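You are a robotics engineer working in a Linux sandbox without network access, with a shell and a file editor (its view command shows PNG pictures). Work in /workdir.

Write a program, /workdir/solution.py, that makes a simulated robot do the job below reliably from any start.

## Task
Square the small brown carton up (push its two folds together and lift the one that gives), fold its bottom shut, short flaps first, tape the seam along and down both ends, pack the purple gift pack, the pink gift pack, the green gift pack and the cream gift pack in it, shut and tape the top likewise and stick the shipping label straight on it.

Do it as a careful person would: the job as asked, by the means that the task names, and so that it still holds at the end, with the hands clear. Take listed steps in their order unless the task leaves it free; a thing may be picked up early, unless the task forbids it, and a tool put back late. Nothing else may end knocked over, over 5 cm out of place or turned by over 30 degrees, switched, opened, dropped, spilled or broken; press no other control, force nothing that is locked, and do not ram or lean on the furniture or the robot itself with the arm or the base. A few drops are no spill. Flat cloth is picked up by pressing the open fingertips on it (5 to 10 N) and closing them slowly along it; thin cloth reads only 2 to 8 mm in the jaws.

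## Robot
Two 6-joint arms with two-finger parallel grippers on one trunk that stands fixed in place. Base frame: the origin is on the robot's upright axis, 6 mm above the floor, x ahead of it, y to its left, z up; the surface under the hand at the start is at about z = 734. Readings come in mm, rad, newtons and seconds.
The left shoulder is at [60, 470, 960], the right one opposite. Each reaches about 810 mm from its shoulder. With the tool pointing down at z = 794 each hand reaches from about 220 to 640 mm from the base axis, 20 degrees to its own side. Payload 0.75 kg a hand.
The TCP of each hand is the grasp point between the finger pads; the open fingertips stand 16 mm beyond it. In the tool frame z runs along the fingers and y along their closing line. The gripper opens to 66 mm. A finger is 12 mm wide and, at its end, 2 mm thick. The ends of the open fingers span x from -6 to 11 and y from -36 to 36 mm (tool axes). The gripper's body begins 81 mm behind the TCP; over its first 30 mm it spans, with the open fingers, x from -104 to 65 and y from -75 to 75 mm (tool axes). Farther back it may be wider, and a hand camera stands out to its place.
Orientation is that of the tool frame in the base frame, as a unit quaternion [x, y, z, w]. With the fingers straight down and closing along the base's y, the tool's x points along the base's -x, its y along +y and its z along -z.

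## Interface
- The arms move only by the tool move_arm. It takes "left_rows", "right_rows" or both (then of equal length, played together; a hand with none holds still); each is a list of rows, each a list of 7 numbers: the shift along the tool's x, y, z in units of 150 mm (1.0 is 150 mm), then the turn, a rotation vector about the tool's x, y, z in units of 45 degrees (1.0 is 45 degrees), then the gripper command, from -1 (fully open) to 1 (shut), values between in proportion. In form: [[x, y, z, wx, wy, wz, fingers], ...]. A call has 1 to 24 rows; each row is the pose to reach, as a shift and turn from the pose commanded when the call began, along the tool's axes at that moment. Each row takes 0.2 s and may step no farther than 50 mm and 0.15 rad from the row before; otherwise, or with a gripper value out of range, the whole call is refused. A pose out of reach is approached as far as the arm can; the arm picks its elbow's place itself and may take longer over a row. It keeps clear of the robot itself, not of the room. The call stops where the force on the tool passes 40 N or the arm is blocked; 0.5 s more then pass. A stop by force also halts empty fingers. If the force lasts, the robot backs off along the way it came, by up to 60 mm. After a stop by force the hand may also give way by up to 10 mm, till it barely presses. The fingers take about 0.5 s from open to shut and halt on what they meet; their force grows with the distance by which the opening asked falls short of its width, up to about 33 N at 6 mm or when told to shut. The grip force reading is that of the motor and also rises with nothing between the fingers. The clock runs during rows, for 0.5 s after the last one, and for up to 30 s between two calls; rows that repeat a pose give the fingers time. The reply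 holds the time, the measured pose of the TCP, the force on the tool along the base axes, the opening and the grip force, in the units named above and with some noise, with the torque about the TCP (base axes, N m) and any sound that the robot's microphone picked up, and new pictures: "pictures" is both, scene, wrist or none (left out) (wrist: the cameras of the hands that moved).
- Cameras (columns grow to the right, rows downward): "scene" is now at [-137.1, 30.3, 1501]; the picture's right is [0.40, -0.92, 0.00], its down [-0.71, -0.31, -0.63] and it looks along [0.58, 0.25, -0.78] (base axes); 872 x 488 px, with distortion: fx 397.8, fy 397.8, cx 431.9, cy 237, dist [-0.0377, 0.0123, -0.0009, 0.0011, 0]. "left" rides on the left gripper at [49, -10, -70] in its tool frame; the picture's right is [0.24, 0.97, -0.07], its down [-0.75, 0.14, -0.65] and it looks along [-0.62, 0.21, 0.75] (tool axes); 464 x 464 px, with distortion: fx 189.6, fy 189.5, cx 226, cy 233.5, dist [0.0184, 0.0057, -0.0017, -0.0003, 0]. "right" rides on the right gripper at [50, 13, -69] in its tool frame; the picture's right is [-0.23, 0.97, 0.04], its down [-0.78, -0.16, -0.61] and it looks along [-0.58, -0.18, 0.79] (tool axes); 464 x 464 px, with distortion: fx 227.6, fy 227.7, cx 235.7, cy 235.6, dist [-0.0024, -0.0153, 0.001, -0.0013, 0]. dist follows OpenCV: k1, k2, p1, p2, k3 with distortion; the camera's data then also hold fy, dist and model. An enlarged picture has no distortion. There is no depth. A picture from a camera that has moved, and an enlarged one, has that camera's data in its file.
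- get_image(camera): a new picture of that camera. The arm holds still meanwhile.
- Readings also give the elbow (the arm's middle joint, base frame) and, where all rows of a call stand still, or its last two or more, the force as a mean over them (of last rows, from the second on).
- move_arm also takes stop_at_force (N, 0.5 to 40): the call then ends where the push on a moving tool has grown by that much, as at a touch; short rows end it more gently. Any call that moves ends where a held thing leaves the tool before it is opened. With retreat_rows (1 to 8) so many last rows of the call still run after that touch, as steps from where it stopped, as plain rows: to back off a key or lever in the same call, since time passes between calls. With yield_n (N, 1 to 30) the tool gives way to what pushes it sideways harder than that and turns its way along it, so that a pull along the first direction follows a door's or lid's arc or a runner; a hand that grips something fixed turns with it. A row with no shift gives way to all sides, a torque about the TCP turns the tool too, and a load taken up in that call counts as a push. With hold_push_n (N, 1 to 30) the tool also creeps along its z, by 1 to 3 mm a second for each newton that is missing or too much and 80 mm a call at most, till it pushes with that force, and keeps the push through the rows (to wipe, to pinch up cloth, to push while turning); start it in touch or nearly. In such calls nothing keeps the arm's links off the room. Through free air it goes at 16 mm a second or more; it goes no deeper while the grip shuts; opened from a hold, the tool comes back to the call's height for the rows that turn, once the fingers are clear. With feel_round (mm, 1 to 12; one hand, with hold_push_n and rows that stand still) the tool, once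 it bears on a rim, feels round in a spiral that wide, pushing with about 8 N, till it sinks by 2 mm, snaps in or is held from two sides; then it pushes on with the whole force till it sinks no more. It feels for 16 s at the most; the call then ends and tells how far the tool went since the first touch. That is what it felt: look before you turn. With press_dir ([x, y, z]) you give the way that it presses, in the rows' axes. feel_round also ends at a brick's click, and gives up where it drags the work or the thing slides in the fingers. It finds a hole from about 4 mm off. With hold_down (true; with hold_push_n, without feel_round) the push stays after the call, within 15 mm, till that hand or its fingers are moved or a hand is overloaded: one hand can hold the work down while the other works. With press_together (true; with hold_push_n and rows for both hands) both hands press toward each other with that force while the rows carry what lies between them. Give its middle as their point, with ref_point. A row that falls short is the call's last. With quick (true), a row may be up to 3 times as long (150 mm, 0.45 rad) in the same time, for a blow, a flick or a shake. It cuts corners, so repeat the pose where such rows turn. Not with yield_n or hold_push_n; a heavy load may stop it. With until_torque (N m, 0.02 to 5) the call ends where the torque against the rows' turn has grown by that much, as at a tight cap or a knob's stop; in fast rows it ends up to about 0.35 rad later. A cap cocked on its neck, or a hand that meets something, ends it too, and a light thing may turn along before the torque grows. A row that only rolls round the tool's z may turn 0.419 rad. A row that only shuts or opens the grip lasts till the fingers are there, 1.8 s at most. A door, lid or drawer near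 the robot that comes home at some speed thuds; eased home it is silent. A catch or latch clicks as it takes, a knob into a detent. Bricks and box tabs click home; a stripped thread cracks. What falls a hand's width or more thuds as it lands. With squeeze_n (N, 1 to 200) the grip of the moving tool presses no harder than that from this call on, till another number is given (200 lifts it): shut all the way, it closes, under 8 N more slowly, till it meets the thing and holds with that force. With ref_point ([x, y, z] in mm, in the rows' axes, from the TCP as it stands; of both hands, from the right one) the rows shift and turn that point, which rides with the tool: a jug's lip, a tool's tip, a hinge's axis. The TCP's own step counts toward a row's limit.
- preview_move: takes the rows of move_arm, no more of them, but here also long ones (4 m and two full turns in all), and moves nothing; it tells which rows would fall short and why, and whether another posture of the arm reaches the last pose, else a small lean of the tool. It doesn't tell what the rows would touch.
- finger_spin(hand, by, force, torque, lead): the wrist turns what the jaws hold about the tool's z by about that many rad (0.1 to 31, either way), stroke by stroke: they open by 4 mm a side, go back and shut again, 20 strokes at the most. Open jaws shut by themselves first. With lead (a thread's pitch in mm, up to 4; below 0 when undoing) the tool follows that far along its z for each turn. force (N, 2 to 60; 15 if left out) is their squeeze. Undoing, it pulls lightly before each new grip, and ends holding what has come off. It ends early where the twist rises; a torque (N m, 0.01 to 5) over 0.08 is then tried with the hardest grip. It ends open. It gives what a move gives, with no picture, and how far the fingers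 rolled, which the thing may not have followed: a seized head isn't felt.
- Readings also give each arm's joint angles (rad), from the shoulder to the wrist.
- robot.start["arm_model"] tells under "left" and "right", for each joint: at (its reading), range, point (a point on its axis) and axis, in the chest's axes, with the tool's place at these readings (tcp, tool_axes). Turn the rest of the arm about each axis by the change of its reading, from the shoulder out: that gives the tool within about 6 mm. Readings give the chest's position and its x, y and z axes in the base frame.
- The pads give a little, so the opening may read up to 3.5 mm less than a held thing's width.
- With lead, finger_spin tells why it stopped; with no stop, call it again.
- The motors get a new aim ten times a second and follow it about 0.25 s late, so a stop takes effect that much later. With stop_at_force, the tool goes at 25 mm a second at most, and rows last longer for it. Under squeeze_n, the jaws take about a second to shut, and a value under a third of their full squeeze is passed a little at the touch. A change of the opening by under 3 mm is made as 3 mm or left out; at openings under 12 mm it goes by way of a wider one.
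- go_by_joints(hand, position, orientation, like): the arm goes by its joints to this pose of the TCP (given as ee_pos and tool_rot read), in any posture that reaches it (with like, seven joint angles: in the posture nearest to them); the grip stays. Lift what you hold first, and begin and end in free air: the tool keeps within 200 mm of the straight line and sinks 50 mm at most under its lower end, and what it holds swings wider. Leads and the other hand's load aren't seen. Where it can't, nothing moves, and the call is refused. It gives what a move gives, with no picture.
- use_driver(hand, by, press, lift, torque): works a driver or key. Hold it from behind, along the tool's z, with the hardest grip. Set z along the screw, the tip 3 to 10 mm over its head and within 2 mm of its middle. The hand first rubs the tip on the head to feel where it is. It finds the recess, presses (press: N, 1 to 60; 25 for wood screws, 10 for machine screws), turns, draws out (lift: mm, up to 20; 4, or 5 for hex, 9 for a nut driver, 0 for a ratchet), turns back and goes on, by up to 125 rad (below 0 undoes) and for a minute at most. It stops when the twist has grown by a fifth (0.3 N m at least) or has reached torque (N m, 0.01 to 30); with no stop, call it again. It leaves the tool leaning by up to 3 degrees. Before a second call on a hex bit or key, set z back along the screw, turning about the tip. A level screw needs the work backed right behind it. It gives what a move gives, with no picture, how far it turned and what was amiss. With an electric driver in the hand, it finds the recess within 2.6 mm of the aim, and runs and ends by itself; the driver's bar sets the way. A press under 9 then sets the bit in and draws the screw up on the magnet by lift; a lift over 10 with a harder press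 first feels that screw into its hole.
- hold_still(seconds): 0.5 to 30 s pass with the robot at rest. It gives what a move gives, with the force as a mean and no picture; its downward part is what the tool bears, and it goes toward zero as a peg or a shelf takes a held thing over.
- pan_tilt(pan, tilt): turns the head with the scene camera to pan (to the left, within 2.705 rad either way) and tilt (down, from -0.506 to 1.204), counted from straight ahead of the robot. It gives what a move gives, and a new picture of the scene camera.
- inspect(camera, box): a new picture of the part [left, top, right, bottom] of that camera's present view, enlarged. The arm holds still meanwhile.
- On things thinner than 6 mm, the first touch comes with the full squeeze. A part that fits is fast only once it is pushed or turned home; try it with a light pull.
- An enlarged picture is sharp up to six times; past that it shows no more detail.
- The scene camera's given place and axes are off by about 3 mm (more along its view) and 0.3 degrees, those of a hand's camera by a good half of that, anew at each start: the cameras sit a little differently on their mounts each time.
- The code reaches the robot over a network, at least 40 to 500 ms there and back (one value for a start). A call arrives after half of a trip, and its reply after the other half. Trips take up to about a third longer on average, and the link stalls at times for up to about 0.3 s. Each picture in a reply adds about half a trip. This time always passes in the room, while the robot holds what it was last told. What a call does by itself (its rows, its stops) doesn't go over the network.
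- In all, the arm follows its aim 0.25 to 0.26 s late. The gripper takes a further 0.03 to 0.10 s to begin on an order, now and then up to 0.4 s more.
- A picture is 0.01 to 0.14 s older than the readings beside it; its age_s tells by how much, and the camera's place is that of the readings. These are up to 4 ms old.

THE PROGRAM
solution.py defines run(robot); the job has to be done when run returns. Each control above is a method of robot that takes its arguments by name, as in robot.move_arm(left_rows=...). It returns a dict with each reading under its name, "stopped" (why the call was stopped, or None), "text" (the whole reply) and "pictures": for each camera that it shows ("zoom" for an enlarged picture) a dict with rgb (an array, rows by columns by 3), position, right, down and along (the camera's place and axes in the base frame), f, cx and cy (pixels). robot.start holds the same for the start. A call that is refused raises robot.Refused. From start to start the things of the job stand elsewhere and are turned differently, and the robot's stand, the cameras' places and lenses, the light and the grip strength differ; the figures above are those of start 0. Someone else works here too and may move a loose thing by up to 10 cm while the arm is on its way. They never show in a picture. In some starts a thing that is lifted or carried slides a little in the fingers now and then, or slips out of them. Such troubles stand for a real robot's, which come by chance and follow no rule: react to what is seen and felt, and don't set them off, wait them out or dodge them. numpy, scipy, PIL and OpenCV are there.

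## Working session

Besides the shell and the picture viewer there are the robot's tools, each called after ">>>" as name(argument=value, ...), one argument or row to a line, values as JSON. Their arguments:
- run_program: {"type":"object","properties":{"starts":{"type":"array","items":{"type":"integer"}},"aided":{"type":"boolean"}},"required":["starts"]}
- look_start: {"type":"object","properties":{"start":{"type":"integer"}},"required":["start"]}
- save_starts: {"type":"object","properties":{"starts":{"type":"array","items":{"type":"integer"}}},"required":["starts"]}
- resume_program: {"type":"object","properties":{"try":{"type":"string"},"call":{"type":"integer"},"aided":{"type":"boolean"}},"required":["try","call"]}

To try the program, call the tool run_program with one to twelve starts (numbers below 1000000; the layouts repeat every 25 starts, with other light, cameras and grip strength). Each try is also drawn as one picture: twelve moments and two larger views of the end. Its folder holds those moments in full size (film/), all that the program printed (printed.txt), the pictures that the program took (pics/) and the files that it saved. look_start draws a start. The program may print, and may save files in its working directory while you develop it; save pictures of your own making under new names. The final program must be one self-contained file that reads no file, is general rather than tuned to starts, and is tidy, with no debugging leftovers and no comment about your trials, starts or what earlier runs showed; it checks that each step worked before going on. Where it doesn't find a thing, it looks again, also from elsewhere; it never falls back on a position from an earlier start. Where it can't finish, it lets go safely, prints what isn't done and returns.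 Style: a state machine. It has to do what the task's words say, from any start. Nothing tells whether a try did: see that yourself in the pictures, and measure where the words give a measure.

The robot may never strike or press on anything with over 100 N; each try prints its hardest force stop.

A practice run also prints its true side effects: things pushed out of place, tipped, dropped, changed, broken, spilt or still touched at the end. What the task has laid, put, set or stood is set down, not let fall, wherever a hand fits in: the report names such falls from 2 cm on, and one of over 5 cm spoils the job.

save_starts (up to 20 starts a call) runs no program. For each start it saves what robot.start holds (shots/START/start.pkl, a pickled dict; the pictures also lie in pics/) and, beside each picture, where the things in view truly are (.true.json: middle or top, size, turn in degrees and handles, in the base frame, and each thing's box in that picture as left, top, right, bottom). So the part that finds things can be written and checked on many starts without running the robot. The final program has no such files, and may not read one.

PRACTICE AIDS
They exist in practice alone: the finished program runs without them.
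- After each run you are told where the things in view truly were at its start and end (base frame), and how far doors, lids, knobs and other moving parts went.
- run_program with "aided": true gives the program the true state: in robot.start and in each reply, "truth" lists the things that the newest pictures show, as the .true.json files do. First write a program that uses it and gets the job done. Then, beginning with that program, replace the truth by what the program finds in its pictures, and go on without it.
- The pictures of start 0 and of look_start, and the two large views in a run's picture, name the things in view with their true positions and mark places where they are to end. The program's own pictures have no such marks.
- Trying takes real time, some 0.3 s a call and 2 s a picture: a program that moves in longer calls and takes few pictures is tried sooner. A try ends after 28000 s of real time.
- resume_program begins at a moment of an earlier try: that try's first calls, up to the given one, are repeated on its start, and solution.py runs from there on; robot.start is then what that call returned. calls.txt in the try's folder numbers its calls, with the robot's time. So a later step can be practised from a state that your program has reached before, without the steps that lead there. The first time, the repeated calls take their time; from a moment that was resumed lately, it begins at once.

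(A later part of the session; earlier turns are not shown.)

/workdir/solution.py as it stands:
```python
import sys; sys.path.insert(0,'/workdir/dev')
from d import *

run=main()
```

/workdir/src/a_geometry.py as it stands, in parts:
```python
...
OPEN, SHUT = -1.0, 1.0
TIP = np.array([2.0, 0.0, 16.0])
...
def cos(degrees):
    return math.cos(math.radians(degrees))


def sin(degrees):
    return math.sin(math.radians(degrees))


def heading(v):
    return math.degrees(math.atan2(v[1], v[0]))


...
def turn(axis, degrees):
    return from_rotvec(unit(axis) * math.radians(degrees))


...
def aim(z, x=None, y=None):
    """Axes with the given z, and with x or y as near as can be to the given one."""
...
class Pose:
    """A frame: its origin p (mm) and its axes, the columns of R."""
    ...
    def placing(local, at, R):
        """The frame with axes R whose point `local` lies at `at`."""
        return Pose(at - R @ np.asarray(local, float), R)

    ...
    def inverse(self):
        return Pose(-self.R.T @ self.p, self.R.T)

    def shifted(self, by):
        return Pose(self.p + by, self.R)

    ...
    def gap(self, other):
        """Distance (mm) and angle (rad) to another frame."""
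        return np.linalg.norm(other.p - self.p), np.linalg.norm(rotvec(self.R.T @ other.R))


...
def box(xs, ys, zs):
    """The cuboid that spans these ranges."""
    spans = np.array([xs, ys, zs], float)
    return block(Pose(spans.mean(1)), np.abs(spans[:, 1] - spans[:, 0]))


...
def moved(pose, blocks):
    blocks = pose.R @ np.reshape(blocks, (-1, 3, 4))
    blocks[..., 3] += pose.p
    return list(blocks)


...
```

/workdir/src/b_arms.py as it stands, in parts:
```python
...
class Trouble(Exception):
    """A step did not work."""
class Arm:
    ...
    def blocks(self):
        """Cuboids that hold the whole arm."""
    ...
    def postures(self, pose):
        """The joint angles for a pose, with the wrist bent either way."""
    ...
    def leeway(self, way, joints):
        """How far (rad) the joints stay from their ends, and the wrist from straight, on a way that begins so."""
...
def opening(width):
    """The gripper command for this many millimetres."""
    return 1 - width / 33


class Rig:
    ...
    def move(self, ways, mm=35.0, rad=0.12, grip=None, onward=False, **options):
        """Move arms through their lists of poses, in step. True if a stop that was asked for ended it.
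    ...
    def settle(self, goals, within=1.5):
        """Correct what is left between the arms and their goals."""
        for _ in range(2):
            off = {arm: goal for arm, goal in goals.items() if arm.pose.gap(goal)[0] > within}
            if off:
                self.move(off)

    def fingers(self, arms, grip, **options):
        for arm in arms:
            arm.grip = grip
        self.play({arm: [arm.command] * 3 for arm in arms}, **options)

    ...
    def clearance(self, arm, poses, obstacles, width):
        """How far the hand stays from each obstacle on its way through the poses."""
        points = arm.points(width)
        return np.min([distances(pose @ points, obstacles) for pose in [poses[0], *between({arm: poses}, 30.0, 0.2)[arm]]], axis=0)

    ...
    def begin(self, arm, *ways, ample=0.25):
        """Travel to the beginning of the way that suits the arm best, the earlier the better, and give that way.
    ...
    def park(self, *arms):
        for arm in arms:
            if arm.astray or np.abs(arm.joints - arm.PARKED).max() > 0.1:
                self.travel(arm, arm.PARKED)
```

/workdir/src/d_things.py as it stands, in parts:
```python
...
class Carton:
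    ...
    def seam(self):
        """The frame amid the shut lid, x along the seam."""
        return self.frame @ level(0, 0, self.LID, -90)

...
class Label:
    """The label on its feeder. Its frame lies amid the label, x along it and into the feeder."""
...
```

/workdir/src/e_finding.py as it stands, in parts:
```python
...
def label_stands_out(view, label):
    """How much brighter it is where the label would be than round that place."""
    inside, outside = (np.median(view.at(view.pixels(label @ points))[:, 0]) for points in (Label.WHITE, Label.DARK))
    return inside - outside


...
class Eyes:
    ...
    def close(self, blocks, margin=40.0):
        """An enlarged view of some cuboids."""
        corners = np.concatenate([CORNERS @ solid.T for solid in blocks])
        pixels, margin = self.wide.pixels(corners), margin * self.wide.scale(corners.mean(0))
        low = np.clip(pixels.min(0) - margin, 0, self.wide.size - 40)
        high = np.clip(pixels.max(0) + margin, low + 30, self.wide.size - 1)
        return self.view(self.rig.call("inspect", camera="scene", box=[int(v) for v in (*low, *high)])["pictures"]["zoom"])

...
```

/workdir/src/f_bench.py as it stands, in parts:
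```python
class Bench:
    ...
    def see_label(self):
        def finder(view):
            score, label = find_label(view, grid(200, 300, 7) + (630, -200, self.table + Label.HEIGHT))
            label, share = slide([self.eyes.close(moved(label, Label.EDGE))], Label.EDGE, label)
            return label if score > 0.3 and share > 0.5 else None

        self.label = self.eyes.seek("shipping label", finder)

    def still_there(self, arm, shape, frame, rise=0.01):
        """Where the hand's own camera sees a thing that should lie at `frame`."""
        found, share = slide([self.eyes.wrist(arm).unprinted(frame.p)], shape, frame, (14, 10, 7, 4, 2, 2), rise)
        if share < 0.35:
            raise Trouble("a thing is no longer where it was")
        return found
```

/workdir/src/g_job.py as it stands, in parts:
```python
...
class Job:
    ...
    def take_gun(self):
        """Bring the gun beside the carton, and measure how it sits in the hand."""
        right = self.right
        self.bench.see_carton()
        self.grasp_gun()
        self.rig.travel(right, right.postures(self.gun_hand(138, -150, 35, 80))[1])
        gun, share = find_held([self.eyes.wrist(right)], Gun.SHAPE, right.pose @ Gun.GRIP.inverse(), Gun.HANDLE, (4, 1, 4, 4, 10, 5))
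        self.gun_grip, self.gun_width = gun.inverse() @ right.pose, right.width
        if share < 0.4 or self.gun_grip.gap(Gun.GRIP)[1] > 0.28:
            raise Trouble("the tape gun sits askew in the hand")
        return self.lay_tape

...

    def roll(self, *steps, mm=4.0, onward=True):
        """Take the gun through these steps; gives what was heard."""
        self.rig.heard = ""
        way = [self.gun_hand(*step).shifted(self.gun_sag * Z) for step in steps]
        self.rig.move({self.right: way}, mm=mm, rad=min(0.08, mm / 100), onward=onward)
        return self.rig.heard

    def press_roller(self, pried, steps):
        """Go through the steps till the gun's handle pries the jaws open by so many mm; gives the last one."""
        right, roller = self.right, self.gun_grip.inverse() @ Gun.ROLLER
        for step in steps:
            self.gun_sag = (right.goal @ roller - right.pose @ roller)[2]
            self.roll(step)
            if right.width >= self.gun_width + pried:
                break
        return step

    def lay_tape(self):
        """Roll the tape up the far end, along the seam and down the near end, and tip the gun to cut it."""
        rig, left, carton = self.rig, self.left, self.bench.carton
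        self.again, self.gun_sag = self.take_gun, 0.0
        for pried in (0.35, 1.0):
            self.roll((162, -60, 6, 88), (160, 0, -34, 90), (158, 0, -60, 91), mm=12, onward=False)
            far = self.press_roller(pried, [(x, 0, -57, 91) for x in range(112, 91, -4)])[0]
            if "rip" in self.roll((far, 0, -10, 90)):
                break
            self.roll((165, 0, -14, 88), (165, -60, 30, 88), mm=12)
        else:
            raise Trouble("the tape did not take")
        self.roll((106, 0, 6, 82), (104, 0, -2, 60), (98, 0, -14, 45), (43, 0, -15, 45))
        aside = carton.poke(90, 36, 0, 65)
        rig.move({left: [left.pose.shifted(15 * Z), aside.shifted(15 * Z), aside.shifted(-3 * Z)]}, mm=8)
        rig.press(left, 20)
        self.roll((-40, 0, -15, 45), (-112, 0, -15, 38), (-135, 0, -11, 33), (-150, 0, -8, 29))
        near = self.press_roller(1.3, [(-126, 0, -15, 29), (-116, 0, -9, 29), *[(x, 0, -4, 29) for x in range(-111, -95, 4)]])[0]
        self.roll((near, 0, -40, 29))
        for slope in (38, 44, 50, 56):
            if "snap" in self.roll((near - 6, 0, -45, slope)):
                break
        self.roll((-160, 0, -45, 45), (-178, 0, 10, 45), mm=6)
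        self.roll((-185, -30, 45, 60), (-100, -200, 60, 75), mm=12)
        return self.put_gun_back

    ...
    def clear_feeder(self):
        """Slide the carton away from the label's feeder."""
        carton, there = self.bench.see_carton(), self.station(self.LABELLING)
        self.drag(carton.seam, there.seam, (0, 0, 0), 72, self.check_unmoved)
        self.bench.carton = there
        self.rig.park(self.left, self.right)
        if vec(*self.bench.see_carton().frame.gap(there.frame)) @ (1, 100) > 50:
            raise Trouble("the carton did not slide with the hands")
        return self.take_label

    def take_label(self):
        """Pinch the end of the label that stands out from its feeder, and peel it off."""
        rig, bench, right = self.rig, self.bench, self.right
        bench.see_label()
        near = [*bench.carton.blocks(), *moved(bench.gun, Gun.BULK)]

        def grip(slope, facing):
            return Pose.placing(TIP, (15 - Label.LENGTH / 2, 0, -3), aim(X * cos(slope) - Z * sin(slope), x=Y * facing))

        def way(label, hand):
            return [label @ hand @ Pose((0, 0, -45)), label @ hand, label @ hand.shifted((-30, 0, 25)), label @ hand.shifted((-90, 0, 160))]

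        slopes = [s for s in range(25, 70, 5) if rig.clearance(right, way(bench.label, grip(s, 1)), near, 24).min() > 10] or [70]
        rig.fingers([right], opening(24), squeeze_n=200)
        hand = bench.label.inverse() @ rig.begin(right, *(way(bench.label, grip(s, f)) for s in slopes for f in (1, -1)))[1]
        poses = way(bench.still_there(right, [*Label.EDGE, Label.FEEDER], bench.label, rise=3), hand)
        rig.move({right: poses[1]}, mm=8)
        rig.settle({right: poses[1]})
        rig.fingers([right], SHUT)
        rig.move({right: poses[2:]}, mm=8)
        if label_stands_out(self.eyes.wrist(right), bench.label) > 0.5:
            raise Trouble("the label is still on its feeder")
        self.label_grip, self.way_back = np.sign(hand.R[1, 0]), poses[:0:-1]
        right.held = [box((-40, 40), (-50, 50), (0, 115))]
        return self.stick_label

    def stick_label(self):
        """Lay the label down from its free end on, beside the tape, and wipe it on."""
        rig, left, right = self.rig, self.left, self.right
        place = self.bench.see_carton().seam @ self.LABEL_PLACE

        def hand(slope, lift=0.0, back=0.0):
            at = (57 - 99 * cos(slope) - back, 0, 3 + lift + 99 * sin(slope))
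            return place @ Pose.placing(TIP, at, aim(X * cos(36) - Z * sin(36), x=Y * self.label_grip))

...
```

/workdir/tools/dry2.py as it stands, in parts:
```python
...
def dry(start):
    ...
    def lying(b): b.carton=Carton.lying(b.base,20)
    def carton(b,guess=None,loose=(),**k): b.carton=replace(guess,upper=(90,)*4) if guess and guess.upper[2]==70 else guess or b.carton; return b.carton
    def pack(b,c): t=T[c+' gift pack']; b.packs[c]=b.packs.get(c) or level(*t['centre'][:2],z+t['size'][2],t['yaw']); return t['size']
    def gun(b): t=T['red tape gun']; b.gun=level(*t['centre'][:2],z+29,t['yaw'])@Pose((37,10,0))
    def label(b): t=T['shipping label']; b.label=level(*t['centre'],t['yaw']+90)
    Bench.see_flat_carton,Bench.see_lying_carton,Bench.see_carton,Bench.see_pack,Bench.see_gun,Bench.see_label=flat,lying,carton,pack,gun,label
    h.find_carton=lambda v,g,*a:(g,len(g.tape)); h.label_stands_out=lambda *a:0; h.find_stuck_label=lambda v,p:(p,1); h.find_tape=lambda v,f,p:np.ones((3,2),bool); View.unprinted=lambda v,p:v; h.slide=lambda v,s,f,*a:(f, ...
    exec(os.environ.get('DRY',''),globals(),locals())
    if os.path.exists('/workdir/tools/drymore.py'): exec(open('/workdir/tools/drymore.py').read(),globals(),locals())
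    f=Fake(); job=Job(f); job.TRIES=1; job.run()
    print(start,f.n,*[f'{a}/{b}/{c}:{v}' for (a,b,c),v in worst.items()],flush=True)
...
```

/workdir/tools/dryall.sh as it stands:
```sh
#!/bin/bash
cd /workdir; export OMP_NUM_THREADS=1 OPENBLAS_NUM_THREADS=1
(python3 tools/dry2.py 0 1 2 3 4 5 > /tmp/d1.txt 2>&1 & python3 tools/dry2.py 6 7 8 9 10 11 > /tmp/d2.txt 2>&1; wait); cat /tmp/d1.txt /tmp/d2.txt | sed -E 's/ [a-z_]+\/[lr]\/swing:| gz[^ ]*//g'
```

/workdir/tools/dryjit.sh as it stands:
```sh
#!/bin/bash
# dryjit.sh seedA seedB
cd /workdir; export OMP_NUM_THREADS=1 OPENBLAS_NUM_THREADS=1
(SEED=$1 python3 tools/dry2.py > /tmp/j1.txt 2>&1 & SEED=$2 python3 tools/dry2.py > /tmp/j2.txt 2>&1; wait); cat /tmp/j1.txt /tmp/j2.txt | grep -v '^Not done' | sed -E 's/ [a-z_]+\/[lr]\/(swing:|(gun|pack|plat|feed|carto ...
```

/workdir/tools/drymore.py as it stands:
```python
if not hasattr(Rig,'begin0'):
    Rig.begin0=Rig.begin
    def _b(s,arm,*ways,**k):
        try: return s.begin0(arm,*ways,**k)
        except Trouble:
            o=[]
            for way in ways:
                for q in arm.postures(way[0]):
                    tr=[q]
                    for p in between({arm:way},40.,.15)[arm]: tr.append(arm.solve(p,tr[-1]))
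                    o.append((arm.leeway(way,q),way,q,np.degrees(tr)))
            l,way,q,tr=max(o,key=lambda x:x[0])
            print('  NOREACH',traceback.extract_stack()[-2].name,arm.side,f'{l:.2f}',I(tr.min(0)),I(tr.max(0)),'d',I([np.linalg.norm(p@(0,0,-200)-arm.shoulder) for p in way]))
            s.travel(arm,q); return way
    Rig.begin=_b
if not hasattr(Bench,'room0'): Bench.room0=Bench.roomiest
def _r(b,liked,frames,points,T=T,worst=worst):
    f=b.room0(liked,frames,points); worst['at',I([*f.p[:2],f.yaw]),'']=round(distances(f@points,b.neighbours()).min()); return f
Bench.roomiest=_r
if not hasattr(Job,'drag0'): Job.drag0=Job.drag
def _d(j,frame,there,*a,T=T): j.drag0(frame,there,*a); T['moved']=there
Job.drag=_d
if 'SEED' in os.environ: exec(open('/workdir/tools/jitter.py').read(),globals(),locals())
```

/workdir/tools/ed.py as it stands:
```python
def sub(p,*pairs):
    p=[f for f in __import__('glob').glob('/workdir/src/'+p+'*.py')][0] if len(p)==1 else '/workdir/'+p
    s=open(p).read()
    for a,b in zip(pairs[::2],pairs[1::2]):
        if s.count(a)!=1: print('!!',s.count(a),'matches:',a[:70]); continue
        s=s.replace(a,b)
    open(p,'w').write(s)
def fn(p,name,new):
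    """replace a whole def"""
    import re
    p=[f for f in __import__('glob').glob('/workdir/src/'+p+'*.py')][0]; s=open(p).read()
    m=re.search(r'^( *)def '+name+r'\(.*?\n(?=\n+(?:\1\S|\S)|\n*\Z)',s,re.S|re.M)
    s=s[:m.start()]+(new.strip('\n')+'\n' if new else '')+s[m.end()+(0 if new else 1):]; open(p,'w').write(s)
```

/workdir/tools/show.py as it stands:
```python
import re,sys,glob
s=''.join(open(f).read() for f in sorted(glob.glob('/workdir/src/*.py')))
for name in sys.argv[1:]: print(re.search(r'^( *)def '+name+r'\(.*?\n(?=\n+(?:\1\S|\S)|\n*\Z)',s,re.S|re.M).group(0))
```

```bash
cd /workdir && python3 - <<'E'
import sys; sys.path.insert(0,'/workdir/tools')
from ed import *
fn('g','take_label','''
    def take_label(self):
        """Pinch the end of the label that stands out from its feeder, as flatly as there is room for, and peel it off."""
        rig, bench, right = self.rig, self.bench, self.right
        bench.see_label()
        near = [*bench.carton.blocks(), *moved(bench.gun, Gun.BULK)]

        def way(label, slope, grip):
            hand = label @ Pose.placing(TIP, (15 - Label.LENGTH / 2, 0, -3), turn(Y, slope) @ grip)
            return [hand @ Pose((0, 0, -45)), hand, hand.shifted(Z * (30 + 100 * sin(slope)))]

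        grips = [aim(turn(Z, swing)[:, 0], y=Z * facing) for swing in (0, 15, -15, 30) for facing in (1, -1)]
        for slope, grip in itertools.product(range(20, 70, 5), grips):
            poses = way(bench.label, slope, grip)
            if rig.clearance(right, poses, near, 24).min() > 8 and max(right.leeway(poses, q) for q in right.postures(poses[0])) > 0.15:
                break
        rig.fingers([right], opening(24), squeeze_n=200)
        rig.begin(right, poses)
        poses = way(bench.still_there(right, [*Label.EDGE, Label.FEEDER], bench.label, rise=3), slope, grip)
        rig.move({right: poses[1]}, mm=8)
        rig.settle({right: poses[1]})
        rig.fingers([right], SHUT)
        right.held = [box((-70, 70), (-30, 30), (0, 125))]
        rig.move({right: poses[2]}, mm=8)
        rig.park(right)
        if label_stands_out(self.eyes.close(moved(bench.label, Label.EDGE)), bench.label) > 0.5:
            raise Trouble("the label is still on its feeder")
        self.label_grip, self.way_back = Pose(R=grip), poses[:0:-1]
        return self.stick_label
''')
sub('g','aim(X * cos(36) - Z * sin(36), x=Y * self.label_grip))','turn(Y, 36) @ self.label_grip.R)',
'''self.gun_grip.gap(Gun.GRIP)[1] > 0.28''','''self.gun_grip.gap(Gun.GRIP)[1] > 0.1 + 0.06 * self.failures["take_gun", len(self.to_do)]''',
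'''        right, roller = self.right, self.gun_grip.inverse() @ Gun.ROLLER
        for step in steps:
            self.gun_sag = (right.goal @ roller - right.pose @ roller)[2]
            self.roll(step)
            if right.width >= self.gun_width + pried:''','''        for step in steps:
            self.gun_sag = self.roller_height(self.right.goal) - self.roller_height(self.right.pose)
            self.roll(step)
            if self.right.width >= self.gun_width + pried:''',
'''    def roll(self, *steps''','''    def roller_height(self, hand):
        return (self.bench.carton.seam.inverse() @ hand @ self.gun_grip.inverse() @ Gun.ROLLER)[2]

    def roll(self, *steps''',
'''(98, 0, -14, 45), (43, 0, -15, 45))
''','''(98, 0, -14, 45))
        self.gun_sag += np.clip(self.roller_height(self.right.pose) - 5, -10, 0)
        self.roll((94, 0, -15, 45), (43, 0, -15, 45))
''')
sub('tools/drymore.py',"if 'SEED'","""if not hasattr(Job,'stick0'): Job.stick0=Job.stick_label
def stick_label(j,worst=worst): worst['lab',I([math.degrees(math.asin(-j.way_back[0].R[2,2])),heading(j.label_grip.R[:,2]),j.label_grip.R[2,1]]),'']=''; return j.stick0()
Job.stick_label=stick_label
if 'SEED'""")
E
python3 tools/show.py aim; grep -n "def __matmul__" -A6 src/a_geometry.py; tools/dryall.sh | grep -oE "^[0-9]+ |lab/[^ ]*|[a-z]*_label/[^ ]*|NOREACH.*" | tr '\n' ' '; echo; tools/dryjit.sh 1 2 | sed -E 's/^([0-9]+) [0-9]+/\1/' | tr '\n' ' '
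```

```text
def aim(z, x=None, y=None):
    """Axes with the given z, and with x or y as near as can be to the given one."""
    z = unit(z)
    if x is None:
        x = np.cross(y, z)
    x = unit(x - z * (z @ x))
    return np.column_stack([x, np.cross(z, x), z])

79:    def __matmul__(self, other):
80-        if isinstance(other, Pose):
81-            return Pose(self.p + self.R @ other.p, self.R @ other.R)
82-        return np.asarray(other, float) @ self.R.T + self.p
83-
84-    @property
85-    def yaw(self):
0  take_label/r/feed[789]:-36 take_label/r/feed[790]:2 lab/[19,-15,1]/: 1  take_label/r/feed[789]:-36 take_label/r/feed[790]:4 lab/[20,0,1]/: 2  take_label/r/feed[789]:-36 take_label/r/feed[790]:7 lab/[20,0,1]/: 3  take_label/r/feed[789]:-36 lab/[20,0,1]/: 4  take_label/r/feed[789]:-36 lab/[17,30,1]/: 5  take_label/r/feed[789]:-36 take_label/r/feed[790]:1 lab/[20,0,1]/: 6  take_label/r/feed[789]:-36 lab/[20,0,-1]/: 7  take_label/r/feed[789]:-36 lab/[20,0,1]/: 8  take_label/r/feed[789]:-36 take_label/r/feed[790]:7 lab/[20,0,1]/: 9  take_label/r/feed[789]:-36 lab/[20,0,1]/: 10  take_label/r/feed[789]:-35 lab/[35,0,1]/: 11  take_label/r/feed[789]:-36 lab/[20,0,1]/: 
0 lab/[24,-15,1]/: 1 lab/[20,0,1]/: 2 lab/[19,-15,-1]/: 3 lab/[20,0,1]/: 4 lab/[19,15,1]/: 5 lab/[20,0,1]/: 6 lab/[19,-15,1]/: 7 lab/[20,0,1]/: 8 lab/[20,0,1]/: 9 lab/[20,0,1]/: 10 lab/[20,0,-1]/: 11 lab/[20,0,1]/: 0 lab/[20,0,-1]/: 1 lab/[20,0,1]/: 2 lab/[20,0,1]/: 3 lab/[20,0,1]/: 4 lab/[19,15,1]/: 5 lab/[20,0,1]/: 6 lab/[20,0,-1]/: 7 lab/[20,0,-1]/: 8 lab/[20,0,1]/: 9 lab/[20,0,1]/: 10 lab/[35,0,1]/: 11 lab/[20,0,1]/: 
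```

```bash
cd /workdir && wc -l src/*.py && cat tools/go.sh && ls runs | tail -12
```

```text
  168 src/a_geometry.py
  291 src/b_arms.py
  192 src/c_vision.py
  118 src/d_things.py
  242 src/e_finding.py
  116 src/f_bench.py
  840 src/g_job.py
 1967 total
#!/bin/bash
# go.sh "main args" ["extra code"]
printf "import sys; sys.path.insert(0,'/workdir/dev')\nfrom d import *\n%s\nrun=main(%s)\n" "$2" "$1" > /workdir/solution.py
102_start10
102_start11
102_start4
102_start6
102_start9
103_start4
104_start0
104_start1
104_start10
104_start11
104_start4
104_start6
```

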